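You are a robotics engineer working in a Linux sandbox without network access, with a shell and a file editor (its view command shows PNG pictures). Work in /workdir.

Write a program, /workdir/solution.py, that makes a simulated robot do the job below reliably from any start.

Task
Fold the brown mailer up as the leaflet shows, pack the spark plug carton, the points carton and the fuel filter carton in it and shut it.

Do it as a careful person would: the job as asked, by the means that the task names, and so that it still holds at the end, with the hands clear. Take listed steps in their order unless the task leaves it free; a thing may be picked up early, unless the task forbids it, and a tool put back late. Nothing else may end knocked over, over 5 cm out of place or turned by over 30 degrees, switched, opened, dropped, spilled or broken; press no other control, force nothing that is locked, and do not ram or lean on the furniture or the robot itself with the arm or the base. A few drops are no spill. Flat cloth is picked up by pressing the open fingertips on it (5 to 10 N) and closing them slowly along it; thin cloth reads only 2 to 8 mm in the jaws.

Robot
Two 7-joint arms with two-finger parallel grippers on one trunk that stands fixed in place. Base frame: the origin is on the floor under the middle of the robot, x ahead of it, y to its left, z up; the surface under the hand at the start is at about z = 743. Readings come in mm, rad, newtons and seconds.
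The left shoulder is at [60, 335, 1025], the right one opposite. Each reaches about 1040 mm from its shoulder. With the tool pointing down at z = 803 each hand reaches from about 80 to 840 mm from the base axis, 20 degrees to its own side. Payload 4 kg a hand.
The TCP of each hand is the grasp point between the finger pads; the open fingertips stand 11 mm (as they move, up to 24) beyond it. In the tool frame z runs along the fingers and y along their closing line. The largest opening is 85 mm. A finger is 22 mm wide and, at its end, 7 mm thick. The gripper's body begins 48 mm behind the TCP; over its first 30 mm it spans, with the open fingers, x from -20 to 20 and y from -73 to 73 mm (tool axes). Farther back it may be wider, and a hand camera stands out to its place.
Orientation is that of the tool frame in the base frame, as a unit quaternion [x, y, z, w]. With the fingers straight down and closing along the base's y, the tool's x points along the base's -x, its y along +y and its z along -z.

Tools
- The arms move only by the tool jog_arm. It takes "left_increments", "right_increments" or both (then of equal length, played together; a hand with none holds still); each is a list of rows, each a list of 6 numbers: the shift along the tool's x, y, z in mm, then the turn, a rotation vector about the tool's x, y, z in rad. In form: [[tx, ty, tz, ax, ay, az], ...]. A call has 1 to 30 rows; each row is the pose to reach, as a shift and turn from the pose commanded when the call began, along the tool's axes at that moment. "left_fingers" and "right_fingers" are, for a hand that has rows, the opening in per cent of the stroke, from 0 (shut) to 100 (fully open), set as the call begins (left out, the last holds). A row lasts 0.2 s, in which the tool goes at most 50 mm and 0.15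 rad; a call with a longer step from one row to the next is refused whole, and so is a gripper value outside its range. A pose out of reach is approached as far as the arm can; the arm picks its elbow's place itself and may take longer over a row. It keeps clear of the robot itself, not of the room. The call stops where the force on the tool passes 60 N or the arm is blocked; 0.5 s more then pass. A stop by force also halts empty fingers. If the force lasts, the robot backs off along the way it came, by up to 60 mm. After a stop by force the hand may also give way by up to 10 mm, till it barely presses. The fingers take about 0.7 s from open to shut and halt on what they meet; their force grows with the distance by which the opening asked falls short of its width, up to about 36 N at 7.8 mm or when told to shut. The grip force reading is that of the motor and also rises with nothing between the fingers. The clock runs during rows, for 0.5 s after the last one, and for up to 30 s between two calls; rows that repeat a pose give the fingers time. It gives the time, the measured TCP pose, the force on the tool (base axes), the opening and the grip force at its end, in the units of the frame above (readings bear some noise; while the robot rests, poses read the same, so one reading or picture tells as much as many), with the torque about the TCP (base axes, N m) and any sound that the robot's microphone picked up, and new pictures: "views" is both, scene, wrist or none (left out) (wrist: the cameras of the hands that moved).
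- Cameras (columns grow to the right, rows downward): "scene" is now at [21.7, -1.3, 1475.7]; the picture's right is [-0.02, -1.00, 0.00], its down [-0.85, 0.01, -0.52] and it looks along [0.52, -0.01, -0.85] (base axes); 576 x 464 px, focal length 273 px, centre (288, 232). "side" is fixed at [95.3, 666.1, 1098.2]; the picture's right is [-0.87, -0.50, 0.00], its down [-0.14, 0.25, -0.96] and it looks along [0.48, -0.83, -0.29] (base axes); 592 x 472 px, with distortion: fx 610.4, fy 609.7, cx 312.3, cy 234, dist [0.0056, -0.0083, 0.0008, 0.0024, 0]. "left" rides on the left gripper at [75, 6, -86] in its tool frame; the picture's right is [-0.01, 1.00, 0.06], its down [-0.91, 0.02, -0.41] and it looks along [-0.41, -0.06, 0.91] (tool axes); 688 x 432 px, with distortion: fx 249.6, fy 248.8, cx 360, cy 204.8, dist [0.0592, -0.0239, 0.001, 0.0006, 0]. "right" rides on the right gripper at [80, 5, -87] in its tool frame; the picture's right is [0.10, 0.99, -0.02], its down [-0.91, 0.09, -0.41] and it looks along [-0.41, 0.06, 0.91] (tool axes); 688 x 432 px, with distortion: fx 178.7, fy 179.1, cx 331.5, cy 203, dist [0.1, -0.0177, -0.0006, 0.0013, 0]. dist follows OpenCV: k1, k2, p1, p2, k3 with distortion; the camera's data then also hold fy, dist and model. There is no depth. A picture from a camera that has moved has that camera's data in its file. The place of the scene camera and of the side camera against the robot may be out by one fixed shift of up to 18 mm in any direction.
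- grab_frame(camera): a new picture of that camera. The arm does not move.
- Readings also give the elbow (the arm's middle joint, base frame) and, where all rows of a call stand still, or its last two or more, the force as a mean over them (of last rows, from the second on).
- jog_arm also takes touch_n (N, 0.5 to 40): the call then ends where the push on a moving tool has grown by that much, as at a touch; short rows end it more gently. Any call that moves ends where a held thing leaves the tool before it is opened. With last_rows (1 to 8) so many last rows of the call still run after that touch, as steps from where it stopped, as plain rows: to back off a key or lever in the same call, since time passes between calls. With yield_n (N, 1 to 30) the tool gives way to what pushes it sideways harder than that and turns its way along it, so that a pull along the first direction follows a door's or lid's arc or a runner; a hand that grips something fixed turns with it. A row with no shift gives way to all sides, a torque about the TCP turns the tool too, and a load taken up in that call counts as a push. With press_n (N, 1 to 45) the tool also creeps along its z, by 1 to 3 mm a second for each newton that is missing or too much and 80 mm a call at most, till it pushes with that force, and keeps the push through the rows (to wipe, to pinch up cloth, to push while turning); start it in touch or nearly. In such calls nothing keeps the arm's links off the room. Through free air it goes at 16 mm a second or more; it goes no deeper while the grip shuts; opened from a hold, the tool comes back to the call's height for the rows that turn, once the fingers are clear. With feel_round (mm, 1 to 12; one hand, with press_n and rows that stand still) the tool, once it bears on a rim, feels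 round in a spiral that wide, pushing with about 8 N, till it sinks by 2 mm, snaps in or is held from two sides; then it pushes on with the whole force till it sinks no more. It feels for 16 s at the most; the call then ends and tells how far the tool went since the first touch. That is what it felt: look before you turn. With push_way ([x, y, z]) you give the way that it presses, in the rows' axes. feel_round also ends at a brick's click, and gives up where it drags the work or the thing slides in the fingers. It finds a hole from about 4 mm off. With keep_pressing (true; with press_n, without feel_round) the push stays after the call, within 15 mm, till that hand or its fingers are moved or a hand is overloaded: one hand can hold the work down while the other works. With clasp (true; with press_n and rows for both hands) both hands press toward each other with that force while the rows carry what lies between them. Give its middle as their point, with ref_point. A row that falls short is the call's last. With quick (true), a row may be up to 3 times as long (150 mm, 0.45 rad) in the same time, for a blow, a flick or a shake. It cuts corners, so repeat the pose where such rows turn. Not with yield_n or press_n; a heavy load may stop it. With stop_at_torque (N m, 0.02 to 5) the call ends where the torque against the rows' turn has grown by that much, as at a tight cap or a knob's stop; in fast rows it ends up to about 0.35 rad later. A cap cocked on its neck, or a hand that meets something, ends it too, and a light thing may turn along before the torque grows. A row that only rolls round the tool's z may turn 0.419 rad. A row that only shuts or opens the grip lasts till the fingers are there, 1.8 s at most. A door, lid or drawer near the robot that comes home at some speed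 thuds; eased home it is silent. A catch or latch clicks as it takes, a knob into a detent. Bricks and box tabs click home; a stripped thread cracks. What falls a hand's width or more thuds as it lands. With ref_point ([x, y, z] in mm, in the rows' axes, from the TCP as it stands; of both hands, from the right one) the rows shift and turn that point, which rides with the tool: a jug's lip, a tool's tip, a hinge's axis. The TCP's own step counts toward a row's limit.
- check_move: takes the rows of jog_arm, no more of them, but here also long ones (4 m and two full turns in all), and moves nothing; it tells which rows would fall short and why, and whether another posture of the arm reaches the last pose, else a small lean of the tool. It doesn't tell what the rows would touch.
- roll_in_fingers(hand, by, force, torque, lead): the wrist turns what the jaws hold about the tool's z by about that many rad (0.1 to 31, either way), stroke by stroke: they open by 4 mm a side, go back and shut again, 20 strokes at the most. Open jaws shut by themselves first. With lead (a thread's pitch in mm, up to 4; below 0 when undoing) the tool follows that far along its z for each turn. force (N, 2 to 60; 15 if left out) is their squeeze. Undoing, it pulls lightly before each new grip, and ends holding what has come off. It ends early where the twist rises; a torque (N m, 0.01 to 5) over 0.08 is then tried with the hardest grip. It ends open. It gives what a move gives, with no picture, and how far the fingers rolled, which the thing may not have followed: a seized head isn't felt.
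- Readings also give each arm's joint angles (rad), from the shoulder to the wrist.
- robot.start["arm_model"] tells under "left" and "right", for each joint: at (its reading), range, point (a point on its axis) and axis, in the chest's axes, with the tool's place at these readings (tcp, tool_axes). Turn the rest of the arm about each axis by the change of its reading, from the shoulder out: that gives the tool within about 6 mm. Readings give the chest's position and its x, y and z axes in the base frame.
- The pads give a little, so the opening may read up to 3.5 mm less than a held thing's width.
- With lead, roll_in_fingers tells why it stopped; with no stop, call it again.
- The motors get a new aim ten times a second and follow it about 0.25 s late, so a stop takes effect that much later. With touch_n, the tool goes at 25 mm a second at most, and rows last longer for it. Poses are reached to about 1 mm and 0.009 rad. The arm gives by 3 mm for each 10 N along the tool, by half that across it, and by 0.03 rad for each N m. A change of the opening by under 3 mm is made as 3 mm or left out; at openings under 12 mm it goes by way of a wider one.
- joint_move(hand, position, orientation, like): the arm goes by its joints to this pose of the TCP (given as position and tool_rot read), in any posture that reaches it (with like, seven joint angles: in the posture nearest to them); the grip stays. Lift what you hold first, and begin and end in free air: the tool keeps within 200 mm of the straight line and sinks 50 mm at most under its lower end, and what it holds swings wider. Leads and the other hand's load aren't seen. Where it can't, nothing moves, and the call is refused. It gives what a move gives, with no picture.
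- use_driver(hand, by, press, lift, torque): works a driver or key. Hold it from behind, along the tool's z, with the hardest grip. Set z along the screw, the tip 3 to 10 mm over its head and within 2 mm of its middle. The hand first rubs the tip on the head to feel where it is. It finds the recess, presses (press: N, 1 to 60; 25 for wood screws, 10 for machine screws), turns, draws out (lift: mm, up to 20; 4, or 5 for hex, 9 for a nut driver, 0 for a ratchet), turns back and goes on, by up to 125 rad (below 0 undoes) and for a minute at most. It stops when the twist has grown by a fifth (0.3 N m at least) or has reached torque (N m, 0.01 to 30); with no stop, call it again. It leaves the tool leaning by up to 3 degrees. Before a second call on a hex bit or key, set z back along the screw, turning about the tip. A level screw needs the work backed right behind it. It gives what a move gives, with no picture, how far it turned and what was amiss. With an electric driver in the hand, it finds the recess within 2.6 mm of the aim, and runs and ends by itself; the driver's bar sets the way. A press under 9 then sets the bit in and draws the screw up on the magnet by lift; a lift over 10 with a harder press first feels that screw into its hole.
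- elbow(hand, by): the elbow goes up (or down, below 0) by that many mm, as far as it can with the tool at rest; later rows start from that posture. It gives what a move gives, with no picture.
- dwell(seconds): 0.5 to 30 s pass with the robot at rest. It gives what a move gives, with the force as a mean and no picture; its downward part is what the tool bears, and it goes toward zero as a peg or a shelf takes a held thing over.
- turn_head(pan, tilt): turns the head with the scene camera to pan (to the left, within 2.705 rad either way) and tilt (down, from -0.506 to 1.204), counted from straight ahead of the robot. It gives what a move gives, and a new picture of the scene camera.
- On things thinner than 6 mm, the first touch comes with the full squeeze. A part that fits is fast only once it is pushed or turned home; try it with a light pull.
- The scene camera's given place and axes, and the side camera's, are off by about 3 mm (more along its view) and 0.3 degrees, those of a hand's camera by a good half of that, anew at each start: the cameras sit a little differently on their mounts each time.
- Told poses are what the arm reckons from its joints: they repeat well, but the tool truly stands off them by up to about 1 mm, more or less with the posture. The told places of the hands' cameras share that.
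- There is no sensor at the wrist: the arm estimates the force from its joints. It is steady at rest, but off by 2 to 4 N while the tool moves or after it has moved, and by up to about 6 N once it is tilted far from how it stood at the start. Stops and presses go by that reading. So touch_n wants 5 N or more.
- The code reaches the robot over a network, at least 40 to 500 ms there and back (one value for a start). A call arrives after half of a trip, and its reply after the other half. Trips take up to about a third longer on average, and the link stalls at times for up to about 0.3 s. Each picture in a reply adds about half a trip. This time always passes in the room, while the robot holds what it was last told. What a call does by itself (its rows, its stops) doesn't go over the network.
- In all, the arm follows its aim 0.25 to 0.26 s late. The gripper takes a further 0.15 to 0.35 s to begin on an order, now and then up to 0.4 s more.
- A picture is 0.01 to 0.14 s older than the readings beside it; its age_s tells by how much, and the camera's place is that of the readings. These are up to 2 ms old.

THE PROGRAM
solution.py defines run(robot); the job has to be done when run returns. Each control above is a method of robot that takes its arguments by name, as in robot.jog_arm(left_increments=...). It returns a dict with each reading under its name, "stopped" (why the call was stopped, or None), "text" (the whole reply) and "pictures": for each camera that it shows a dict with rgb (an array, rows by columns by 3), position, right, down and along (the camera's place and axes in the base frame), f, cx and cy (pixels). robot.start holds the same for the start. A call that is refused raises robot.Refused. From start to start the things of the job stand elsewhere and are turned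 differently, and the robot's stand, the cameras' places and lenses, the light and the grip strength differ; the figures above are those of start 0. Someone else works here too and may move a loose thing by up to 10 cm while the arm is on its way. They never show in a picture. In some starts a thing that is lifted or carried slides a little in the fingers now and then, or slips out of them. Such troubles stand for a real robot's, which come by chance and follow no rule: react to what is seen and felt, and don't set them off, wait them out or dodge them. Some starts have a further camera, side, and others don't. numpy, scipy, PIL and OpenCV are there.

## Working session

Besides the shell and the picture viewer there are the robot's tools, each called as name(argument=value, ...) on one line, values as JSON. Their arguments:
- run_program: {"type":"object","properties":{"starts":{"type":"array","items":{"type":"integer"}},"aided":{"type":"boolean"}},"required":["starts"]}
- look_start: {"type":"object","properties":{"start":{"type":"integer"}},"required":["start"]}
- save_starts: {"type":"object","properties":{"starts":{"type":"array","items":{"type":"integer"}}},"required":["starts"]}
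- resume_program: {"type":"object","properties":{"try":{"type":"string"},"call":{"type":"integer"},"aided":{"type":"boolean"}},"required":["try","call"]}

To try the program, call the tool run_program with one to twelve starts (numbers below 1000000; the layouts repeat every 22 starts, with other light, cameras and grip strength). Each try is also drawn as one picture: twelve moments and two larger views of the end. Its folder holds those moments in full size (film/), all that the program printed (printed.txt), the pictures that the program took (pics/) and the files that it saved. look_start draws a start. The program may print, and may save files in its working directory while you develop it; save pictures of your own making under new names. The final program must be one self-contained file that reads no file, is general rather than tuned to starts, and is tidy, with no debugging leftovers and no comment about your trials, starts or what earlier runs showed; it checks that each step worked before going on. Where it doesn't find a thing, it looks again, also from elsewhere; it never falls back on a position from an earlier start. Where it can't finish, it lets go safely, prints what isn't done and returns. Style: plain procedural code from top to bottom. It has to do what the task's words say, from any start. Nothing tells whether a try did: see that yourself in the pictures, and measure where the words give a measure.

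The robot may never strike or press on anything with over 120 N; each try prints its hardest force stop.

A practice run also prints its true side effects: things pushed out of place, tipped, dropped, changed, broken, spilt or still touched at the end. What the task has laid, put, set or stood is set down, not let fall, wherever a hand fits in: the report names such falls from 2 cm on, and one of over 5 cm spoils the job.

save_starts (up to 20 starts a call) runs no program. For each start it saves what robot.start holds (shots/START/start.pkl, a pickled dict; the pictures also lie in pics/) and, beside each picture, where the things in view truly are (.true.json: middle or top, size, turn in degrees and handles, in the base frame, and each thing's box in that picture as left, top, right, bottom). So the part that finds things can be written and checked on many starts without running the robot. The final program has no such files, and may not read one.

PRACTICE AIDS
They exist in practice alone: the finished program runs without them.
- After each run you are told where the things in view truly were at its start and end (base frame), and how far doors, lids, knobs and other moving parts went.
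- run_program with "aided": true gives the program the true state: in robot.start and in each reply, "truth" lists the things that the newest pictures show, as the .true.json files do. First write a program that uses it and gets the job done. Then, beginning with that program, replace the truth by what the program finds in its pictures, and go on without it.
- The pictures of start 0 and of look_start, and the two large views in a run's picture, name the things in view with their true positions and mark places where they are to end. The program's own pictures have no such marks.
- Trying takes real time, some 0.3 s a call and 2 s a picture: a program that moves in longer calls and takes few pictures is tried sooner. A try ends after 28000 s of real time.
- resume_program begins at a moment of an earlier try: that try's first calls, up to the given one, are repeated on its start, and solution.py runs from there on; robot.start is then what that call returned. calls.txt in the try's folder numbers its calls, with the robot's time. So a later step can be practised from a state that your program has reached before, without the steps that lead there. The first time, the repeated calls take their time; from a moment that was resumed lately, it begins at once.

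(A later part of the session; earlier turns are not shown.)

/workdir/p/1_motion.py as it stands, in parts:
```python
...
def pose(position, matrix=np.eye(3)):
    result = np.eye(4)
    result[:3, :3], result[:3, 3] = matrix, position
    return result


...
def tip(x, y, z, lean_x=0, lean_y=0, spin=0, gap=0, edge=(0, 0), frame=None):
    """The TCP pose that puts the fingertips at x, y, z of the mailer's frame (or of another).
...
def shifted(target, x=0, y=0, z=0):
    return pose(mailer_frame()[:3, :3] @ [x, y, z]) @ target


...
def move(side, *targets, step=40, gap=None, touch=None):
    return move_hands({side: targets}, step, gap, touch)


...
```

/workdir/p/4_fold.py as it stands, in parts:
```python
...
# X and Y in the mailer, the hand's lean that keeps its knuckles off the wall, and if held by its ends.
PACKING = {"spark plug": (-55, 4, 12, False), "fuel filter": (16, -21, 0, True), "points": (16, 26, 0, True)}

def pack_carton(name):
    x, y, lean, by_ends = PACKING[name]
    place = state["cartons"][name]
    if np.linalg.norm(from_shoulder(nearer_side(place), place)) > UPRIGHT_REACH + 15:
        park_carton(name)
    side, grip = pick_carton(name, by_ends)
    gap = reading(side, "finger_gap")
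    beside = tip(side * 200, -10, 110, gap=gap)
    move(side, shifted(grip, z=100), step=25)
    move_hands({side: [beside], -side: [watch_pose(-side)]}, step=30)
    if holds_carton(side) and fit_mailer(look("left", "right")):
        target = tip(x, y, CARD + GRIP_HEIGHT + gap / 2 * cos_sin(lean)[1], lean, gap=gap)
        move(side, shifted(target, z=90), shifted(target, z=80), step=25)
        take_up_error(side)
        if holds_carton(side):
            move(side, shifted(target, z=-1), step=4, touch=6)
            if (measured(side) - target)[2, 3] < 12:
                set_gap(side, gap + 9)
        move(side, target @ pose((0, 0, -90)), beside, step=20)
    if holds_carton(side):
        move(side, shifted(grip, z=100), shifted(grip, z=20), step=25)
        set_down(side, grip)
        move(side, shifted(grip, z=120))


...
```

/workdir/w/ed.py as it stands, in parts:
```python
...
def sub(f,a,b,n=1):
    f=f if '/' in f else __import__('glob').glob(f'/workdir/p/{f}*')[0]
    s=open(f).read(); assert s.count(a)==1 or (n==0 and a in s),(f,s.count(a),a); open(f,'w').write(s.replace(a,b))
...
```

```bash
cd /workdir && cat p/3_find.py
```

```text
# ---------------------------------------------------------------- looking round

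ELBOW_IN = [0.98, 0.27, 0.92, 2.0, -0.33, 0.48, 0.12]  # keeps an arm off what stands beside the table
ELBOW_UP = [0.25, 0.38, -0.4, 2.04, 0.2, 0.78, 2.0]  # lets the hand turn its camera to the robot


def take_posture(side, target, posture):
    """Go there by the joints; in two stages where the hand would sag too far in one."""
    def go(place, joints):
        state["readings"] = state["robot"].joint_move(
            hand=HAND[side], position=place[:3, 3].tolist(),
            orientation=Rotation.from_matrix(place[:3, :3]).as_quat().tolist(), like=list(map(float, joints)))
        take_up_error(side)

    try:
        go(target, posture)
    except state["robot"].Refused:
        go(poses_between(side, measured(side), target, 2)[1], np.mean([reading(side, "joint angles"), posture], axis=0))
        go(target, posture)


def survey_pose(side, spread=250):
    return tip_over(560, side * spread + 0.6 * state["table"][1, 3], 230, lean_back=30)


def watch_pose(side, high=False):
    return tip(side * 190, 140, 270, 0, 15) if high else tip(side * 180, 10, 160, 0, 15)


def survey(spread=250):
    move_hands({side: [survey_pose(side, spread)] for side in HAND}, gap=0)
    take_up_error(*HAND)
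    return look("left", "right", "scene")


def scan_folds(views, evidence, mailer, folds):
    """Try these folds less far folded, all together; where the views don't tell, they stay as expected."""
    def shape(share):
        return {**mailer, **{fold: share * mailer[fold] for fold in folds}}

    return shape(max(np.linspace(0, 1, 11), key=lambda share: agreement(views, evidence, mailer_solids(shape(share)))
                     + 150 * share))


def fit_mailer(views, folds=(), far_views=()):
    """Find the mailer's place and the angles of these and all loose folds. Tells if the shape matches the views."""
    locked = all(state["mailer"].get(("outer", side), 0) > 80 and ("outer", side) not in folds for side in HAND)
    loose = [fold for fold in (["lid"] if locked else ["front", "back", "lid"]) if fold in state["mailer"]]
    steps = {**{fold: 2 for fold in [*loose, *folds]}, "x": 1, "y": 1, "yaw": 0.4}
    if not state["height felt"]:
        steps["z"] = 1
    joint_steps = [{"back": 2, "lid": -2.8}, {"x": 1, "front": 1, "back": -1, "lid": 1}] if "back" in loose else []
    evidence = [card_evidence(view) for view in views]
    for lost in (False, True):
        mailer = search_mailer([*views, *far_views]) if lost else state["mailer"]
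        mailer = scan_folds(views, evidence, mailer, folds)
        mailer = fit_shape(views, evidence, mailer_solids, mailer, steps, joint_steps)
        if misfit(views, evidence, mailer_solids(mailer)) < 0.12:
            state["mailer"] = mailer
            return True
    return False


def find_mailer(folds=()):
    for spread in (250, 130, 350):
        views = survey(spread)
        if fit_mailer(views[:2], folds, views[2:]):
            return
    raise RuntimeError("the mailer is not to be found")


def close_views():
    """Views of the mailer from the left and the right hand, first from high up, then from close by."""
    views = []
    for heights in ((False, True), (False,)):
        move_hands({side: [watch_pose(side, high) for high in heights] for side in HAND}, gap=0)
        take_up_error(*HAND)
        views += look("left", "right")
    return views


def watch_mailer(*folds):
    """Measure the mailer's place and these folds; if it has gone, look for it from farther off."""
    for _ in range(3):
        before = mailer_frame()
        views = close_views()
        if not fit_mailer(views, folds):
            find_mailer(folds)
        elif np.linalg.norm((mailer_frame() - before)[:2, 3]) < 40:
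            return views
    raise RuntimeError("the mailer can't be made out")


def ear_angle(views, ear):
    """An ear stands before other card, so it is told by the flutes in its upper edge."""
    roughness = [cv2.blur(np.abs(cv2.Laplacian(view["light"], -1)) * view["lit"], (3, 3)) for view in views]

    def score(angle):
        corners = mailer_solids({**state["mailer"], ear: angle})[list(PANELS).index(ear)].reshape(2, -1, 3).mean(axis=0)
        edge = np.array([np.linspace(corners[2], corners[3], 12), np.linspace(corners[3], corners[4], 16)[:12]])
        return sum(np.percentile(cv2.remap(image, np.float32(project(view, edge)), None, cv2.INTER_LINEAR), 30)
                   for view, image in zip(views, roughness))

    return max(range(-60, 130, 3), key=score)


def seen_place(views):
    evidence = [card_evidence(view) for view in views]
    mailer = fit_shape(views, evidence, mailer_solids, state["mailer"], {"x": 0.6, "y": 0.6, "z": 0.8, "yaw": 0.3})
    return np.array([mailer["x"], mailer["y"], mailer["z"]])


def true_up_cameras():
    """A camera's error turns with its hand, so it drops out of two views a half turn apart."""
    places = []
    for side in HAND:
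        move(-side, survey_pose(-side, 320))
        for way in (side, -side):
            move(side, tip(-30 * way, 20, 200, -15 * way, 0, 90 * way))
            places.append(seen_place(look(HAND[side])))
    true = np.r_[np.mean(places, axis=0)[:2], state["mailer"]["z"]]
    views = close_views()
    for camera, own in (("left", views[0::2]), ("right", views[1::2])):
        state["camera shift"][camera] = np.clip((true - seen_place(own)) @ own[0]["frame"][:3, :3], -8, 8)


def look_round():
    """Bring the arms into their working posture, and find the table, the leaflet and the blank."""
    views = look("left", "right", "scene")
    state["mailer"] = search_mailer(views)
    state["table"] = np.eye(4)
    find_table(views)
    for side in HAND:
        take_posture(side, survey_pose(side), ELBOW_IN)
    for spread in (250, 130, 350):
        views = survey(spread) + views
        if fit_mailer(views[:2], (), views[2:]) and find_table(views):
            return views
    raise RuntimeError("the table and the blank are not to be found")


# ---------------------------------------------------------------- handling cartons

SHOULDER_X, SHOULDER_Y = 60, 335
UPRIGHT_REACH = 700  # from under the shoulder, with the fingers straight down
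HAND_LENGTH = 334  # from the wrist to the fingertips
GRIP_HEIGHT = 9  # of the fingertips over a carton's bottom


def nearer_side(place):
    return 1 if place[1] > state["work place"][1] else -1


def from_shoulder(side, places):
    return places - np.array([SHOULDER_X, side * SHOULDER_Y])


def spot_carton(name, views=()):
    place = search_carton(views, name) if views else None
    for spread in (250, 130, 350):
        if place is None:
            place = search_carton(survey(spread), name)
    if place is None:
        raise RuntimeError(f"the {name} carton is not to be found")
    return place


def measure_carton(views, name):
    """The place and size of a carton, or None if these views don't show it."""
    place = search_carton(views, name)
    if place is None:
        return None
    evidence = [carton_evidence(view, name) for view in views]
    size = dict(zip(("length", "width", "height"), CARTON_SIZE[name]))
    guesses = [{"x": place[0], "y": place[1], "yaw": yaw, **size} for yaw in range(0, 180, 10)]
    guess = max(guesses, key=lambda trial: agreement(views, evidence, carton_solids(trial)))
    steps = {"x": 1, "y": 1, "yaw": 1.5}
    guess = fit_shape(views, evidence, carton_solids, guess, steps)
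    return fit_shape(views, evidence, carton_solids, guess, {"length": 0.8, "width": 0.8, **steps})


def hover_over_carton(name):
    """Bring a hand's camera right over the carton, wherever it now lies."""
    side, height = None, 130
    for _ in range(8):
        x, y = place = state["cartons"][name]
        side = side or nearer_side(place)
        lean = np.clip((x - 450) / 10, 0, 35)
        if height > 100:
            move_hands({side: [survey_pose(side)], -side: [survey_pose(-side)]})
        move(side, tip_over(x - 65 + lean, y, height, gap=FULL_GAP, lean_back=lean), gap=FULL_GAP)
        take_up_error(side)
        carton = measure_carton(look(HAND[side]), name)
        if carton is None:
            move(side, shifted(state["aim"][side], z=200 - height))
            state["cartons"][name], side, height = spot_carton(name), None, 130
            continue
        state["cartons"][name] = np.array([carton["x"], carton["y"]])
        if height < 100 and np.linalg.norm(state["cartons"][name] - place) < 15:
            return side, carton
        height = 75
    raise RuntimeError(f"the {name} carton can't be made out")


def grip_heading(side, carton, by_ends):
    """Of the two ways round, the one that suits the wrist and keeps the camera off the leaflet."""
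    def cost(heading):
        camera = local(state["table"], [*np.array([carton["x"], carton["y"]]) + 100 * np.array(cos_sin(heading)), 0])
        room = min(leaflet_distance(camera[:2]), state["half width"] - abs(camera[1]))
        return abs(wrap(heading - 15 * side)) + (70 if room < 10 else 0)

    heading = carton["yaw"] + (90 if by_ends else 0)
    return min(heading, heading + 180, key=cost)


def leaflet_distance(spots):
    front, right, left = state["leaflet"]
    beside = np.maximum(np.maximum(right - spots[..., 1], spots[..., 1] - left), 0)
    return np.hypot(np.maximum(front - spots[..., 0], 0), beside)


def holds_carton(side):
    return reading(side, "grasp_force") > 8 and reading(side, "finger_gap") > 15


def pick_carton(name, by_ends):
    """Grip a carton lightly and lift it a little. Gives the hand and the pose of the grip."""
    for _ in range(4):
        side, carton = hover_over_carton(name)
        size = carton["length" if by_ends else "width"]
        gap = min(size + 20, FULL_GAP)
        away = from_shoulder(side, state["cartons"][name])
        distance, bearing = np.linalg.norm(away), np.degrees(np.arctan2(away[1], away[0]))
        lean = np.degrees(np.arcsin(np.clip((distance - UPRIGHT_REACH - 15) / HAND_LENGTH, 0, 0.65)))
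        grip = tip(0, 0, 0, 0, lean, grip_heading(side, carton, by_ends) - bearing, size,
                   frame=on_table(carton["x"], carton["y"], bearing + 90))
        lowest = 11 * abs(grip[2, 0]) + (gap / 2 + 7) * abs(grip[2, 1])
        grip = shifted(grip, z=max(GRIP_HEIGHT, lowest + 3))
        move(side, shifted(grip, z=65), shifted(grip, z=26), gap=gap)
        take_up_error(side)
        if not move(side, grip, step=5, touch=7):
            for short in (3, 7, 11):
                set_gap(side, size - short)
                if holds_carton(side):
                    break
            move(side, shifted(grip, z=12), step=6)
            if holds_carton(side):
                return side, grip
        set_gap(side, gap)
        move(side, shifted(grip, z=120))
    raise RuntimeError(f"the {name} carton can't be picked up")


def set_down(side, target):
    """Lower what the hand holds till it stands, and let go."""
    move(side, shifted(target, z=-1), step=4, touch=6)
    set_gap(side, reading(side, "finger_gap") + 9)


# ---------------------------------------------------------------- making room

PIVOT = (0, 45, 0)  # the middle of the flat blank
BLANK_RADIUS = 240


def choose_work_place():
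    """Within both hands' reach, with the tuck flap over the table's front edge."""
    table = state["table"]
    middle = transform(table, (200, 0, 0))[1]
    y = middle + np.clip(10 - 0.4 * middle, -20, 60)
    edge = table[0, 3] + (y - 45 - table[1, 3]) * table[0, 1] / table[1, 1]
    return np.array([np.clip(530, edge + 120, edge + 250), y])


def plan_slide():
    """The blank's way to the work place, as x and y of its middle and its yaw."""
    start = np.r_[transform(mailer_frame(), PIVOT)[:2], 90 + wrap(state["mailer"]["yaw"] - 90)]
    end = np.r_[transform(on_table(*state["work place"], 90), PIVOT)[:2], 90]
    if abs(start[2] - 90) < 15:
        return [start, end]
    spot = local(state["table"], [*end[:2], 0])
    spot[0] = min(max(spot[0], 130), state["leaflet"][0] - BLANK_RADIUS - 25)
    spot = transform(state["table"], spot)[:2]
    return [start, np.r_[spot, start[2]], np.r_[spot, 90], end]


def blank_frame(waypoint):
    return on_table(*waypoint) @ pose(-np.array(PIVOT))


def in_the_way(places):
    """Whether a carton there would be met by the sliding blank or by the folding hands."""
    way = plan_slide()
    swept = np.zeros(MAP.shape[:2], np.uint8)
    for start, end in zip(way, way[1:]):
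        for waypoint in np.linspace(start, end, 24):
            x, y = blank_frame(waypoint)[:2, 3]
            draw_on_map(swept, mailer_solids({**state["mailer"], "x": x, "y": y, "yaw": waypoint[2]}), MAP[0, 0])
    hands = [slab(rectangle(-385, 385, -35, 35), 1), slab(rectangle(-305, 305, -150, 150), 1)]
    draw_on_map(swept, [transform(blank_frame(way[-1]), corners) for corners in hands], MAP[0, 0])
    room = cv2.distanceTransform(1 - swept, cv2.DIST_L2, 5) * MAP_STEP
    cells = np.int32((places - MAP[0, 0]) / MAP_STEP)
    return room[cells[..., 0], cells[..., 1]] < 58


def parking_place(side, name):
    spots = (MAP - state["table"][:2, 3]) @ state["table"][:2, :2]
    reach = np.linalg.norm(from_shoulder(side, MAP), axis=2)
    margins = [spots[..., 0] - 70, state["half width"] - 105 - np.abs(spots[..., 1]),
               leaflet_distance(spots) - 100, reach - 300, UPRIGHT_REACH - 10 - reach]
    margins += [np.linalg.norm(MAP - place, axis=2) - 125 for other, place in state["cartons"].items() if other != name]
    cost = np.linalg.norm(MAP - state["cartons"][name], axis=2) + sum(np.minimum(margin, 0) ** 2 for margin in margins)
    cost[in_the_way(MAP) | (side * (MAP[..., 1] - state["work place"][1]) < 0)] = np.inf
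    return np.float64(MAP.reshape(-1, 2)[np.argmin(cost)])


def park_carton(name):
    """Stand a carton where it is out of the way and easily reached."""
    for _ in range(3):
        side, grip = pick_carton(name, by_ends=False)
        place = parking_place(side, name)
        target = pose([*place - state["cartons"][name], 0]) @ grip
        move(side, shifted(grip, z=34), shifted(target, z=34), shifted(target, z=12), step=25)
        carried = holds_carton(side)
        if carried:
            set_down(side, target)
            state["cartons"][name] = place
        move(side, shifted(target, z=120))
        if carried:
            return
    raise RuntimeError(f"the {name} carton keeps slipping")


def clear_work_place(views):
    for name in CARTON_SIZE:
        state["cartons"][name] = spot_carton(name, views)
    for name in sorted(CARTON_SIZE, key=lambda name: -abs(state["cartons"][name][1] - state["work place"][1])):
        if in_the_way(state["cartons"][name]):
            park_carton(name)


def slide_grips(frames):
    """Two points of the blank that keep the hands side by side and within reach all the way."""
    points = [(x, y, 0) for y, xs in ((-85, (-60, 0, 60)), (-30, (-125, -65, 65, 125)), (30, (-125, -65, 65, 125)),
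                                      (85, (-115, 115)), (170, (-55, 0, 55))) for x in xs]
    tracks = {point: np.array([transform(frame, point) for frame in frames]) for point in points}

    def merit(pair):
        left, right = tracks[pair[0]], tracks[pair[1]]
        beyond = max(np.abs(np.r_[left[:, 0], right[:, 0]] - 530).max() - 170, 0)
        return min((left - right)[:, 1].min(), 240) - 3 * beyond - 0.2 * np.linalg.norm(np.mean(pair, 0) - PIVOT)

    return dict(zip(HAND, max(((a, b) for a in points for b in points), key=merit)))


def slide_stroke(way):
    """Press two fingertips on the blank, feeling the table's height, and lead it along the way."""
    waypoints = [way[0]] + [w for a, b in zip(way, way[1:]) for w in np.linspace(a, b, int(abs(b[2] - a[2]) / 8) + 2)[1:]]
    grips = slide_grips([blank_frame(waypoint) for waypoint in waypoints])
    spin = 90 - (way[0][2] + way[-1][2]) / 2

    def paths(waypoints, height):
        return {side: [tip(*grips[side][:2], height, spin=spin, frame=blank_frame(waypoint))
                       for waypoint in waypoints] for side in HAND}

    move_hands(paths(way[:1], 70), gap=0)
    move_hands(paths(way[:1], 16))
    take_up_error(*HAND)
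    if not move_hands(paths(way[:1], -20), step=3, touch=6):
        raise RuntimeError("the table is not felt")
    state["mailer"]["z"] += np.mean([measured_tip(side)[2] for side in HAND]) - CARD
    state["height felt"] = True
    move_hands(paths(way[:1], -2), step=4)
    move_hands(paths(waypoints, -2), step=15)
    move_hands({side: [measured(side)] for side in HAND}, step=4)
    move_hands({side: [shifted(state["aim"][side], z=70)] for side in HAND}, step=15)


def place_blank():
    """Slide the blank to the work place, a quarter turn at a time."""
    for _ in range(8):
        find_mailer()
        way = plan_slide()
        turn = way[-1][2] - way[0][2]
        if state["height felt"] and abs(turn) < 3 and np.linalg.norm(way[-1][:2] - way[0][:2]) < 9:
            return
        if abs(turn) > 90:
            way = way[:2] + [way[1] + (0, 0, 0.55 * turn)]
        slide_stroke(way)
    raise RuntimeError("the blank doesn't slide into place")
```

```bash
cd /workdir && cat w/dev.py w/d.py w/s.sh w/g.sh; ls; ls w; ls runs 2>/dev/null | tail -5
```

```text
# ======== dev hooks
import pickle, base64, sys, traceback, time
LOG = open('log.txt', 'w'); SUM = open('sum.txt', 'w'); D = {'n': 0, 'T': {}, 'seen': {}, 'ext': []}
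def log(*a): print(*a, file=LOG, flush=True)
def say(*a): log('##', *a); print(*a, file=SUM, flush=True)
_print = print
def log(*a): _print(*a, file=LOG, flush=True)
def say(*a): log('##', *a); _print(*a, file=SUM, flush=True)
def print(*a): say('   !', D['n'], D['fit'], *[str(x)[:170] for x in a]); snap('side', 'scene')
def fmt(v): return ','.join(str(int(round(x))) for x in v)
def short(n):
    for a, b in {'left ': 'L', 'right ': 'R', 'brown mailer ': '', ' wall': '', 'wall ': '', 'front ear': 'fe', 'back ear': 'be', 'lid wing': 'wing', ' flap': ''}.items(): n = n.replace(a, b)
    return n
def key(k): return k if isinstance(k, str) else 'RL'[k[1] < 0] + {'front ear': 'fe', 'back ear': 'be'}.get(k[0], k[0])
def changes(r):
    out = []
    for t in r.get('truth', []):
        n = short(t['name']); D['T'][n] = t
        if 'now' in t:
            if abs(t['now'] - D['seen'].get(n, 0)) > 1.5: D['seen'][n] = t['now']; out.append(f"{n}={t['now']:.0f}")
        elif 'centre' in t:
            v = np.r_[t['centre'], t['yaw'], t['tilt']]
            if np.abs(v - D['seen'].get(n, 0)).max() > 1.5: D['seen'][n] = v; out.append(f"{n[:1] if n[0] != 'b' else ''}[{fmt(v)}]")
    return ' '.join(out)
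class Proxy:
    def __init__(s, r): s.r = r; s.start = r.start; s.Refused = r.Refused; changes(r.start)
    def __getattr__(s, name):
        def call(**k):
            r = getattr(s.r, name)(**k); D['n'] += 1; keep = state['readings']
            f = sys._getframe(1)
            while f.f_code.co_name in ('move', 'move_hands', 'set_gap', 'wait', '<listcomp>', 'look'): f = f.f_back
            o = f"{D['n']} {f.f_code.co_name[:9]}:{f.f_lineno}"
            if name != 'grab_frame':
                state['readings'] = r
                for sd, h in HAND.items():
                    if h + '_increments' in k or name != 'jog_arm':
                        o += f" {h[0]}({fmt(measured_tip(sd))}) F({fmt(felt_force(sd))})" + (f" g{r[h+'_finger_gap']:.0f}/{r[h+'_grasp_force']:.0f}" if r[h + '_finger_gap'] > 1 else '')
                        q = np.array(r[h + '_joint angles']); rg = np.array(RANGE); m = np.minimum(q - rg[:, 0], rg[:, 1] - q)
                        o += ''.join(f' J{i+1}={q[i]:.2f}' for i in range(7) if m[i] < 0.15) + (f" EL{r[h+'_elbow'][1]:.0f}" if abs(r[h + '_elbow'][1]) > 370 else '')
                        D['ext'].append((sd, r[h + '_elbow'][1], m))
                state['readings'] = keep
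                o += ' ' + ' | '.join(l for l in r['text'].split('\n') if not l.startswith(('t:', 'left_', 'right_', 'chest', 'head', 'left joints', 'right joints', 'stops so far', 'hardest press'))).replace('the force on the tool changed by as much as was asked; the commanded pose now lies on the row\'s line, as far along as the tool got', 'TOUCH').replace('the held thing left the tool; the commanded pose is now the measured one', 'LEFT')[:200]
                if 'leant' in r['text'] or (r['stopped'] and 'TOUCH' not in o and 'LEFT' not in o): say('   !!', o[:200])
            c = changes(r)
            if name != 'grab_frame' or c: log(o, c)
            return r
        return call
RANGE = [[-3.054, 3.054], [-2.199, 2.199], [-3.054, 3.054], [0.035, 2.531], [-3.054, 3.054], [-2.042, 2.042], [-3.054, 3.054]]
_fit = fit_mailer
def fit_mailer(views, folds=(), *a, **k):
    before = dict(state['mailer']); ok = _fit(views, folds, *a, **k); m = state['mailer']; t = D['T'].get('brown mailer')
    FITS.append((D['n'], before, folds, dict(m), {n: dict(v) for n, v in D['T'].items()}, [v['dev'] for v in views]))
    pickle.dump(FITS, open('fits.pkl', 'wb'))
    o = ('' if ok else 'NOFIT ') + f"m{D['mis']:.2f} "; folds = [f for f in ('front', 'back', 'lid') if f in m and f not in folds] + list(folds)
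    if t: o += f"err({m['x']-t['centre'][0]:.1f},{m['y']-t['centre'][1]:.1f},{m['z']-t['foot_top_z'][0]:.1f},{wrap(m['yaw']-t['yaw']):.1f}) " + ' '.join(f"{key(f)}={m[f]:.0f}/{D['T'].get(key(f), {}).get('now', 999):.0f}" for f in folds)
    else: o += f"at({m['x']:.1f},{m['y']:.1f},{m['z']:.1f},{m['yaw']:.1f}) " + ' '.join(f"{key(f)}={m[f]:.0f}" for f in folds)
    log('   fit', o); D['fit'] = o
    return ok
FITS = []
_mis = misfit
def misfit(*a): D['mis'] = _mis(*a); return D['mis']
_mv = make_view
def make_view(camera, picture):
    v = _mv(camera, picture)
    v['dev'] = (camera, list(picture['position']), int(picture['rgb'].astype(int).sum()), {'readings': {k: x for k, x in state['readings'].items() if k.startswith(('left_', 'right_'))}, 'table colour': dict(state['table colour']), 'camera shift': dict(state['camera shift']), **{k: state[k] for k in ('table', 'half width') if k in state}})
    return v
_sp = seen_place
def seen_place(views):
    p = _sp(views); t = D['T'].get('brown mailer')
    if t: log('   seen', np.round(p - [*t['centre'][:2], t['foot_top_z'][0]], 1))
    return p
_mc = measure_carton
def measure_carton(views, name, *a, **k):
    FITS.append((D['n'], dict(state['mailer']), name, dict(state['mailer']), {n: dict(v) for n, v in D['T'].items()}, [v['dev'] for v in views]))
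    c = _mc(views, name, *a, **k); t = D['T'].get(name + ' carton')
    if c and t: log('   carton', name, f"err({c['x']-t['centre'][0]:.1f},{c['y']-t['centre'][1]:.1f},{(c['yaw']-t['yaw']+90)%180-90:.1f}) size {c['length']:.1f},{c['width']:.1f} / {t['size']}")
    else: log('   carton', name, c and {k: round(float(v), 1) for k, v in c.items()})
    return c
def snap(*cams):
    for c in cams:
        try: state['robot'].grab_frame(camera=c)
        except Exception: pass
def run(robot):
    begin(Proxy(robot)); first = 0
    if RESUME:
        first, D['n'], saved = pickle.loads(base64.b64decode(RESUME)); state.update(saved)
    for number, (what, step, *arguments) in  list(enumerate(JOB))[first:LAST]:
        pickle.dump((number, D['n'], {k: v for k, v in state.items() if k not in ('robot', 'readings')}), open(f'step{number}.pkl', 'wb'))
        n0 = D['n']; D['ext'] = []; D['fit'] = ''; bad = ''; log('-----', number, what)
        try:
            if not attempt(what, step, *arguments): raise RuntimeError('gave up')
        except Exception as e:
            bad = 'FAILED ' + (str(e)[:150] if isinstance(e, (RuntimeError, robot.Refused)) else traceback.format_exc()[-600:]); snap('side', 'scene')
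        o = ''
        for sd in HAND:
            E = [e for e in D['ext'] if e[0] == sd]
            if E:
                m = np.min([e[2] for e in E], 0); el = max(sd * e[1] for e in E)
                o += (f" {HAND[sd][0]}EL{el:.0f}" if el > 370 else '') + ''.join(f" {HAND[sd][0]}J{i+1}:{v:.2f}" for i, v in enumerate(m) if v < 0.12)
        say(f"{number}@{n0}", what.replace('fold the ', '')[:16] + o, D['fit'], bad)
        if bad: break
    snap('side', 'scene', 'left', 'right'); T = D['T']; b = T.get('brown mailer')
    if b:
        F = pose(b['centre'], rotation('z', b['yaw']))
        say('end', ' '.join(f"{n}={t['now']:.0f}" for n, t in T.items() if 'now' in t and abs(t['now'] - 90) > 6), *[n[0] + fmt(local(F, t['centre'])) for n, t in T.items() if 'carton' in n])
# d.py [last] [run step] : dev build
import sys,glob,base64,pickle
a=sys.argv[1:]; last=int(a[0]) if a else 99; res=None
if len(a)>1:
    d=f"/workdir/runs/{int(a[1]):03d}_start{a[2]}"; b=open(f'{d}/step{a[3]}.pkl','rb').read(); res=base64.b64encode(b).decode(); print(d.split('/')[-1],'call',pickle.loads(b)[1])
s=''.join(open(f).read() for f in sorted(glob.glob('/workdir/p/*.py')))
open('/workdir/solution.py','w').write(s+open('/workdir/w/dev.py').read()+f'RESUME={res!r}\nLAST={last}\n')
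# s.sh n [-a] : summaries of the last n runs (only troubles, big errors and the end unless -a)
for d in $(ls -d /workdir/runs/* | tail -${1:-1}); do echo "== $(basename $d)"; if [ -n "$2" ]; then cat $d/sum.txt; else grep -E '!|FAILED|NOFIT|^end|m0.(0[7-9]|1)|^13@|J[1-7]:|[(,]-?([2-9]|[0-9][0-9])\.[0-9][,)]' $d/sum.txt | cut -c1-210; fi; done
# g.sh run start step : log of that step
awk "/^-----/{p=(\$2==$3)} p" /workdir/runs/$(printf %03d $1)_start$2/log.txt
log.txt
p
pics
runs
shots
solution.py
start0
sum.txt
w
a.png
b.png
b.sh
c1.py
c2.py
c3.py
cam.py
d.py
dev.py
e.py
ed.py
fake.py
g.py
g.sh
geo.py
grip.py
ik.py
l.sh
lib0.py
lib1.py
low.npy
m.py
off.py
r.py
s.sh
sum.py
t.py
t1.py
t_ok.py
tables.pkl
v.sh
z.py
059_start1
059_start2
059_start3
059_start5
060_start5
```

```bash
cd /workdir && python w/d.py
```

```text
(no output)
```

run_program(starts=[5], aided=true)

```text
start 5: the program ran to its end; ended at 918 s after 473 calls; force stops 0; side effects: none; picture: runs/061_start5/film.png
truly, at the start (base frame, mm): brown mailer middle [497.0, 75.0, 737.0], turned 42.0 degrees; spark plug carton middle [424.0, -370.0, 749.0], turned -4.0 degrees; brown mailer inside top [494.0, 78.0, 739.0], turned 42.0 degrees; points carton middle [539.0, 318.0, 747.0], turned 98.0 degrees; fuel filter carton middle [625.0, -146.0, 748.0], turned -80.0 degrees; brown mailer right lid wing middle [465.0, 275.0, 737.0], turned to 0.0 degrees (shut 90.0, open 0.0); brown mailer right back ear middle [531.0, 218.0, 737.0], turned to 0.0 degrees (shut 90.0, open 0.0); brown mailer left front ear middle [463.0, -67.0, 737.0], turned to -0.0 degrees (shut 90.0, open 0.0); brown mailer lid middle [384.0, 202.0, 737.0], turned to -0.0 degrees (shut 90.0, open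 0.0); brown mailer back wall middle [440.0, 139.0, 737.0], turned to -0.0 degrees (shut 90.0, open 0.0); brown mailer right outer wall middle [592.0, 160.0, 737.0], turned to -0.0 degrees (shut 90.0, open 0.0); brown mailer right wall top middle [616.0, 181.0, 737.0], turned to 0.0 degrees (shut 90.0, open 0.0); brown mailer tuck flap middle [331.0, 262.0, 737.0], turned to -0.0 degrees (shut 90.0, open 0.0); brown mailer front wall middle [553.0, 11.0, 737.0], turned to 0.0 degrees (shut 90.0, open 0.0); brown mailer right inner wall middle [640.0, 202.0, 737.0], turned to 0.0 degrees (shut 90.0, open 0.0); brown mailer left outer wall middle [401.0, -9.0, 737.0], turned to -0.0 degrees (shut 90.0, open 0.0)
truly, at the end (base frame, mm): brown mailer left wall top middle [518.0, -76.0, 795.0], turned to 93.6 degrees (shut 90.0, open 0.0); brown mailer right wall top middle [529.0, 114.0, 795.0], turned to 94.1 degrees (shut 90.0, open 0.0); brown mailer left outer wall middle [518.0, -79.0, 767.0], turned to 89.5 degrees (shut 90.0, open 0.0); brown mailer right outer wall middle [530.0, 118.0, 767.0], turned to 89.6 degrees (shut 90.0, open 0.0); brown mailer left lid wing middle [519.0, -65.0, 772.0], turned to 97.8 degrees (shut 90.0, open 0.0); brown mailer right lid wing middle [528.0, 103.0, 772.0], turned to 98.1 degrees (shut 90.0, open 0.0); brown mailer left inner wall middle [519.0, -72.0, 766.0], turned to 85.6 degrees (shut 90.0, open 0.0); brown mailer right inner wall middle [529.0, 111.0, 766.0], turned to 85.2 degrees (shut 90.0, open 0.0); brown mailer left front ear middle [550.0, -78.0, 765.0], turned to 89.5 degrees (shut 90.0, open 0.0); brown mailer lid middle [523.0, 19.0, 793.0], turned to 91.2 degrees (shut 90.0, open 0.0); brown mailer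 back wall middle [468.0, 22.0, 767.0], turned to 91.2 degrees (shut 90.0, open 0.0); brown mailer tuck flap middle [578.0, 16.0, 765.0], turned to 88.4 degrees (shut 90.0, open 0.0); brown mailer front wall middle [581.0, 16.0, 766.0], turned to 89.2 degrees (shut 90.0, open 0.0); leaflet middle [843.0, 36.0, 869.0], turned -85.0 degrees
truly, parts that move: brown mailer right lid wing turns from 90 (shut) to 0 (open) degrees: 0 at the start, -0.5 to 172 on the way, 98.1 at the end; brown mailer right back ear turns from 90 (shut) to 0 (open) degrees: 0 at the start, -77.3 to 160.7 on the way, 89.5 at the end; brown mailer left front ear turns from 90 (shut) to 0 (open) degrees: -0 at the start, -77.4 to 160.9 on the way, 89.5 at the end; brown mailer lid turns from 90 (shut) to 0 (open) degrees: -0 at the start, -83.2 to 91.2 on the way, 91.2 at the end; brown mailer back wall turns from 90 (shut) to 0 (open) degrees: -0 at the start, -0 to 160.6 on the way, 91.2 at the end; brown mailer right outer wall turns from 90 (shut) to 0 (open) degrees: -0 at the start, -0 to 90.6 on the way, 89.6 at the end; brown mailer right wall top turns from 90 (shut) to 0 (open) degrees: 0 at the start, 0 to 94.4 on the way, 94.1 at the end; brown mailer tuck flap turns from 90 (shut) to 0 (open) degrees: -0 at the start, -1.1 to 114.3 on the way, 88.4 at the end
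```

```bash
cd /workdir; sh w/s.sh 1 -a; sh w/g.sh 61 5 5 | cut -c1-170
```

```text
== 061_start5
0@0 lay the blank re lEL392 m0.02 err(0.0,-0.5,-0.3,0.4)  
1@85 front wall lEL381 m0.02 err(-0.5,-0.5,-0.3,0.2) front=92/92 Rfe=-40/-42 Lfe=-42/-42 
2@108 back wall lEL381 m0.02 err(-0.5,-1.5,-0.3,-0.2) front=92/92 back=90/91 lid=-37/-38 Rbe=-40/-43 Lbe=-42/-43 
3@139 right ears lEL377 m0.01 err(-1.0,-1.0,-0.3,-0.2) front=84/85 back=84/84 lid=-38/-38 
4@159 left ears m0.02 err(-1.0,-1.0,-0.3,-0.2) front=86/86 back=83/82 lid=-38/-38 
5@179 left side wall m0.01 err(-1.5,-0.5,-0.3,0.0) front=88/88 back=90/88 lid=-40/-38 Router=90/90 Rtop=46/93 Rinner=90/86 
6@221 right side wall m0.01 err(-0.5,-0.5,-0.3,0.0) front=90/89 back=90/89 lid=-38/-38 Louter=90/90 Ltop=49/93 Linner=90/86 
7@260 left wing lEL399 m0.02 err(-1.0,-1.0,-0.3,0.0) front=90/89 back=90/91 lid=-24/-26 Rwing=99/98 
8@290 right wing rEL394 m0.02 err(-0.5,-1.0,-0.3,-0.2) front=90/90 back=90/91 lid=-24/-25 Lwing=100/98 
9@319 tuck flap m0.01 err(-0.5,-1.0,-0.3,-0.2) front=90/90 back=90/90 lid=-40/-40 tuck=63/64 
   ! 368 m0.02 err(-1.5,-1.0,-0.3,0.6) front=90/90 back=90/90 lid=-39/-40 Did not manage to pack the spark plug carton.
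10@341 pack the spark p m0.02 err(-0.5,-0.5,-0.3,-0.2) front=90/90 back=90/90 lid=-40/-40 
11@394 pack the points  m0.02 err(-1.0,0.0,-0.3,0.0) front=90/90 back=90/90 lid=-40/-40 
12@418 pack the fuel fi m0.02 err(-1.0,0.0,-0.3,0.0) front=90/90 back=90/90 lid=-40/-40 
13@441 shut the lid m0.02 err(0.0,-0.5,-0.3,-0.2) front=90/89 back=90/91 lid=91/91 
end Rwing=98 Lwing=98 s-57,3,15 p18,26,13 f15,-24,14
----- 5 fold the left side wall
180 hold_down:872 r(-23,0,20) F(-1,0,0)  
181 hold_down:874 r(-21,0,8) F(-6,6,20)  
182 press:203 r(-21,0,8) F(-11,7,38)  
183 press:203 r(-21,0,8) F(-9,2,39)  
184 lift_by_e:898 l(240,1,20) F(0,0,0)  
185 lift_by_e:901 l(240,-1,0) F(0,2,4)  
186 lift_by_e:902 l(231,-1,0) F(18,5,11)  
187 lift_by_e:903 l(220,-1,34) F(19,3,11)  Rinner=29 Rtop=9
188 lift_by_e:905 l(237,-1,17) F(0,0,-1)  Rinner=18 Rtop=2
189 lift_by_e:908 l(203,-1,34) F(3,0,0)  Rinner=43 Rtop=14 Router=5
190 crease_si:1031 l(173,-1,46) F(3,0,0)  Rinner=70 Router=9
191 crease_si:1032 l(236,-1,10) F(-2,0,-4)  Rinner=33 Rtop=3 Router=0
192 crease_si:1033 l(91,0,76) F(4,0,0)  Rinner=53 Rtop=11 Router=91
193 crease_si:1035 l(84,0,61) F(1,12,41)  Rtop=86 Rinner=35 Router=89
194 crease_si:1036 l(171,-1,94) F(-1,1,0)  Rtop=45 Router=49 Rbe=89
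195 lock_side:1049 l(173,0,53) F(-1,2,-4) g46/0  
196 lock_side:1050 l(78,0,40) F(0,0,1) g46/0  Rtop=68 Rinner=50 Router=90 Rbe=91
197 lock_side:1051 l(87,0,39) F(0,0,2) g28/1  Rtop=77 Rinner=61
198 lock_side:1052 l(91,-1,26) F(1,1,0) g19/8 stopped in row 4 (left hand): LEFT Rtop=90 Rinner=73 back=84
199 press:203 r(-21,-1,8) F(-14,11,38)  
200 press:203 r(-21,-1,8) F(-7,1,34)  
201 press:203 r(-21,-1,8) F(-9,2,40)  
202 lock_side:1052 l(91,-1,26) F(4,1,9) g19/7  
203 lock_side:1054 l(91,-1,26) F(5,1,9) g19/18  Rtop=87 Rinner=77
204 lock_side:1055 l(92,-1,26) F(0,-1,2) g18/15  Rfe=90
205 lock_side:1056 l(96,-1,27) F(2,-1,6) g9/17  Rtop=71 Rinner=109
206 squeeze:190 l(96,-1,27) F(2,-2,6) g9/18  
207 lock_side:1058 l(96,-3,20) F(7,9,41) g10/35 heard: click, click Rinner=98 Rtop=82 back=87
208 lock_side:1059 l(96,-3,20) F(1,-5,0) g10/35  
209 lock_side:1062 l(96,-3,20) F(0,1,0) g22/0  front=88
210 lock_side:1063 l(89,-1,76) F(-1,0,-1) g22/0  
211 fold_side:1071 l(92,0,69) F(-1,0,-1)  
212 fold_side:1072 l(92,0,60) F(3,8,25)  Rtop=94 Rinner=86
213 fold_side:1073 l(93,0,76) F(0,2,-2)  
214 let_go:881 r(-21,-1,17) F(-1,0,-3)  
215 let_go:882 r(-20,-1,107) F(-1,-2,-2)  
216 close_vie:549 l(189,140,270) F(0,0,-1) r(-189,141,269) F(-1,-1,-1)  
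219 close_vie:549 l(180,10,161) F(-1,2,-1) r(-180,10,160) F(-1,-1,-2)  
   fit m0.01 err(-1.5,-0.5,-0.3,0.0) front=88/88 back=90/88 lid=-40/-38 Router=90/90 Rtop=46/93 Rinner=90/86
## 5@179 left side wall m0.01 err(-1.5,-0.5,-0.3,0.0) front=88/88 back=90/88 lid=-40/-38 Router=90/90 Rtop=46/93 Rinner=90/86 
```

View /workdir/runs/061_start5/film.png

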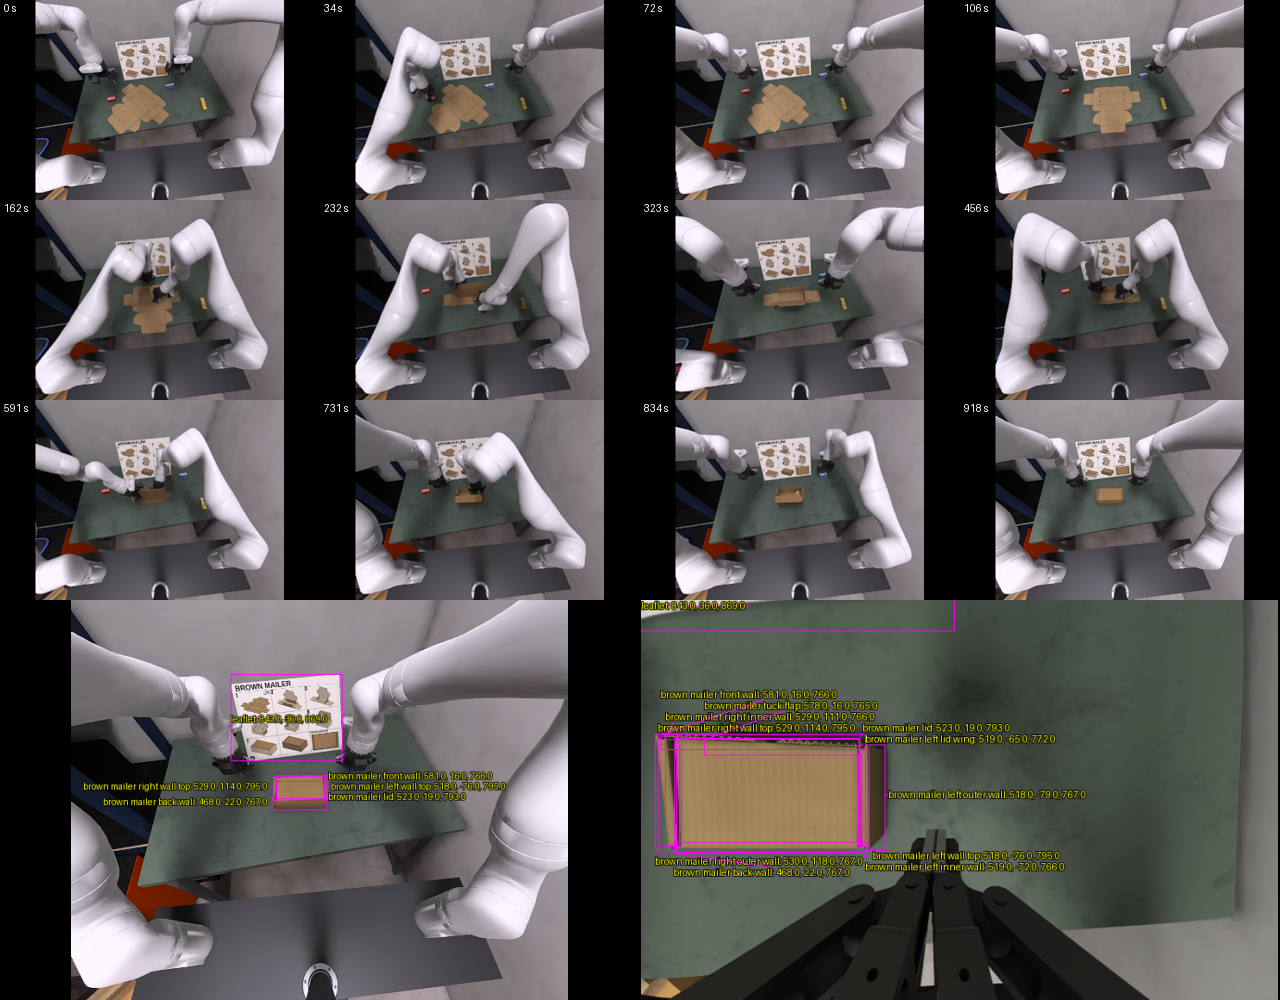

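```bash
cd /workdir; sh w/g.sh 61 5 10 | cut -c1-170
```

```text
----- 10 pack the spark plug carton
342 hover_ove:663 l(238,-33,230) F(-1,2,-1) r(-264,-37,228) F(-1,0,0)  
343 hover_ove:664 r(-373,165,115) F(0,0,-1) g85/0  
   carton spark plug err(-0.5,-2.5,0.2) size 95.6,29.4 / [94.0, 27.0, 27.0]
345 hover_ove:664 r(-379,165,62) F(-1,-2,0) g85/0  
   carton spark plug err(0.0,-2.5,0.2) size 94.4,28.6 / [94.0, 27.0, 27.0]
347 pick_cart:712 r(-377,100,35) F(0,-1,0) g48/0  
348 pick_cart:714 r(-377,101,8) F(-2,-1,1) g48/0  
349 pick_cart:716 r(-377,101,8) F(-1,-1,2) g27/4  s[424,-372,749,-4,0]
350 pick_cart:716 r(-377,101,9) F(0,0,1) g26/18  
351 pick_cart:719 r(-377,100,21) F(0,-1,-4) g26/18  s[425,-372,761,-4,0]
352 pack_cart:1181 r(-378,100,109) F(0,1,-2) g26/18  s[424,-373,850,-4,0]
353 pack_cart:1182 l(181,10,160) F(-1,2,-1) r(-201,-9,111) F(0,-1,-2) g26/18  s[535,-196,851,0,0]
   fit m0.01 err(-0.5,-2.0,-0.3,-0.6) front=90/90 back=90/90 lid=-39/-40
356 pack_cart:1185 r(-55,4,96) F(-1,0,-2) g26/18  [525,20,737,87,0] s[521,-50,836,0,12]
357 pack_cart:1188 r(-55,4,50) F(-1,0,2) g26/18 stopped in row 14 (right hand): TOUCH s[521,-50,791,0,12]
358 pack_cart:1191 r(-199,-11,110) F(0,0,-2) g26/17  s[535,-195,850,0,0]
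359 pack_cart:1193 r(-378,98,29) F(-1,0,-1) g26/18  s[424,-373,769,-4,0]
360 set_down:729 r(-377,98,9) F(1,0,4) g26/18  s[424,-372,749,-4,0]
361 set_down:730 r(-378,98,8) F(0,0,0) g35/0  
362 pack_cart:1195 r(-377,99,128) F(-1,-1,-2) g36/0  
363 close_vie:549 l(190,140,270) F(0,1,-2) r(-190,141,270) F(-1,-1,-2)  
366 close_vie:549 l(180,10,160) F(-1,1,-1) r(-179,10,159) F(-2,0,0)  
   fit m0.02 err(-1.5,-1.0,-0.3,0.6) front=90/90 back=90/90 lid=-39/-40
   carton spark plug err(0.0,-2.5,1.0) size 96.0,30.2 / [94.0, 27.0, 27.0]
##    ! 368 m0.02 err(-1.5,-1.0,-0.3,0.6) front=90/90 back=90/90 lid=-39/-40 Did not manage to pack the spark plug carton.
371 hover_ove:663 l(224,-27,230) F(-1,2,-2) r(-275,-48,229) F(-1,0,1)  
372 hover_ove:664 r(-400,148,117) F(0,0,-1) g85/0  
   carton spark plug err(-1.0,-2.5,0.2) size 94.4,29.4 / [94.0, 27.0, 27.0]
374 hover_ove:664 r(-400,148,62) F(-2,0,0) g85/0  
   carton spark plug err(-1.0,-2.5,0.2) size 95.2,28.6 / [94.0, 27.0, 27.0]
376 pick_cart:712 r(-398,85,35) F(-2,-1,-1) g48/0  
377 pick_cart:714 r(-397,84,8) F(-2,1,0) g48/0  
378 pick_cart:716 r(-397,84,8) F(-1,1,0) g26/3  s[424,-374,749,-4,0]
379 pick_cart:716 r(-397,84,8) F(-1,1,0) g26/18  
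380 pick_cart:719 r(-397,85,20) F(0,-1,-4) g26/18  s[424,-374,761,-4,0]
381 pack_cart:1181 r(-397,85,109) F(-1,-1,-2) g26/17  s[423,-374,850,-4,0]
382 pack_cart:1182 l(180,10,159) F(0,0,0) r(-200,-10,110) F(-1,0,-1) g26/18  s[527,-181,851,-3,0]
   fit m0.01 err(-1.0,-1.5,-0.3,0.2) front=90/90 back=90/90 lid=-39/-40
385 pack_cart:1185 r(-55,4,94) F(-1,0,-1) g26/18  s[519,-35,835,-3,12]
386 pack_cart:1188 r(-56,4,14) F(-1,0,2) g26/18  s[519,-36,755,-3,12]
387 pack_cart:1190 r(-55,4,14) F(-2,0,0) g36/0  s[518,-38,752,-3,0]
388 pack_cart:1191 r(-199,-10,110) F(-1,0,-1) g35/0  
389 close_vie:549 l(190,139,270) F(0,0,-2) r(-189,141,270) F(-3,-1,-1)  
392 close_vie:549 l(181,11,161) F(-1,1,0) r(-180,10,160) F(-3,0,-1)  
   fit m0.02 err(-0.5,-0.5,-0.3,-0.2) front=90/90 back=90/90 lid=-40/-40
   carton spark plug err(6.0,-3.0,0.0) size 86.4,25.0 / [94.0, 27.0, 27.0]
## 10@341 pack the spark p m0.02 err(-0.5,-0.5,-0.3,-0.2) front=90/90 back=90/90 lid=-40/-40 
```

```bash
cd /workdir && for d in runs/059_* runs/061_*; do echo $d $(ls -l --time-style=full-iso $d/log.txt | awk '{print $7}') $(tail -1 $d/calls.txt | cut -c1-60); done; cat w/ed.py; python - <<'E'
import sys; sys.path.insert(0,'/workdir/w'); from ed import *
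sub('4','"spark plug": (-55, 4, 12, False)','"spark plug": (-55, 3, 12, False)')
sub('4','beside = tip(side * 200, -10, 110, gap=gap)','beside = tip(side * 200, -20, 110, gap=gap)')
sub('4','move(side, shifted(target, z=90), shifted(target, z=80), step=25)','above = shifted(target, y=-20 - y, z=90)\n        move(side, above, shifted(target, z=80), step=25)')
sub('4','move(side, target @ pose((0, 0, -90)), beside, step=20)','move(side, target @ pose((0, 0, -80)), above, beside, step=20)')
E
python w/d.py
```

```text
runs/059_start1 02:04:29.408941930 414 939.2 s grab_frame
runs/059_start2 02:07:29.680950548 478 909.0 s grab_frame
runs/059_start3 02:02:20.368935761 401 759.3 s grab_frame
runs/059_start5 02:01:52.888934447 380 750.2 s grab_frame
runs/061_start5 02:51:30.845076812 473 917.7 s grab_frame
import re
def sub(f,a,b,n=1):
    f=f if '/' in f else __import__('glob').glob(f'/workdir/p/{f}*')[0]
    s=open(f).read(); assert s.count(a)==1 or (n==0 and a in s),(f,s.count(a),a); open(f,'w').write(s.replace(a,b))
def fn(name,new):
    """replace the top-level function of that name (in whichever part it is)"""
    for f in __import__('glob').glob('/workdir/p/*.py'):
        s=open(f).read(); m=re.search(r'^def '+name+r'\(.*?(?=\n\n\n|\n?\Z)',s,re.S|re.M)
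        if m:
            t=new.strip('\n'); s=s[:m.start()]+t+s[m.end():] if t else s[:m.start()]+s[m.end()+3:]
            open(f,'w').write(s); return
    raise KeyError(name)
```

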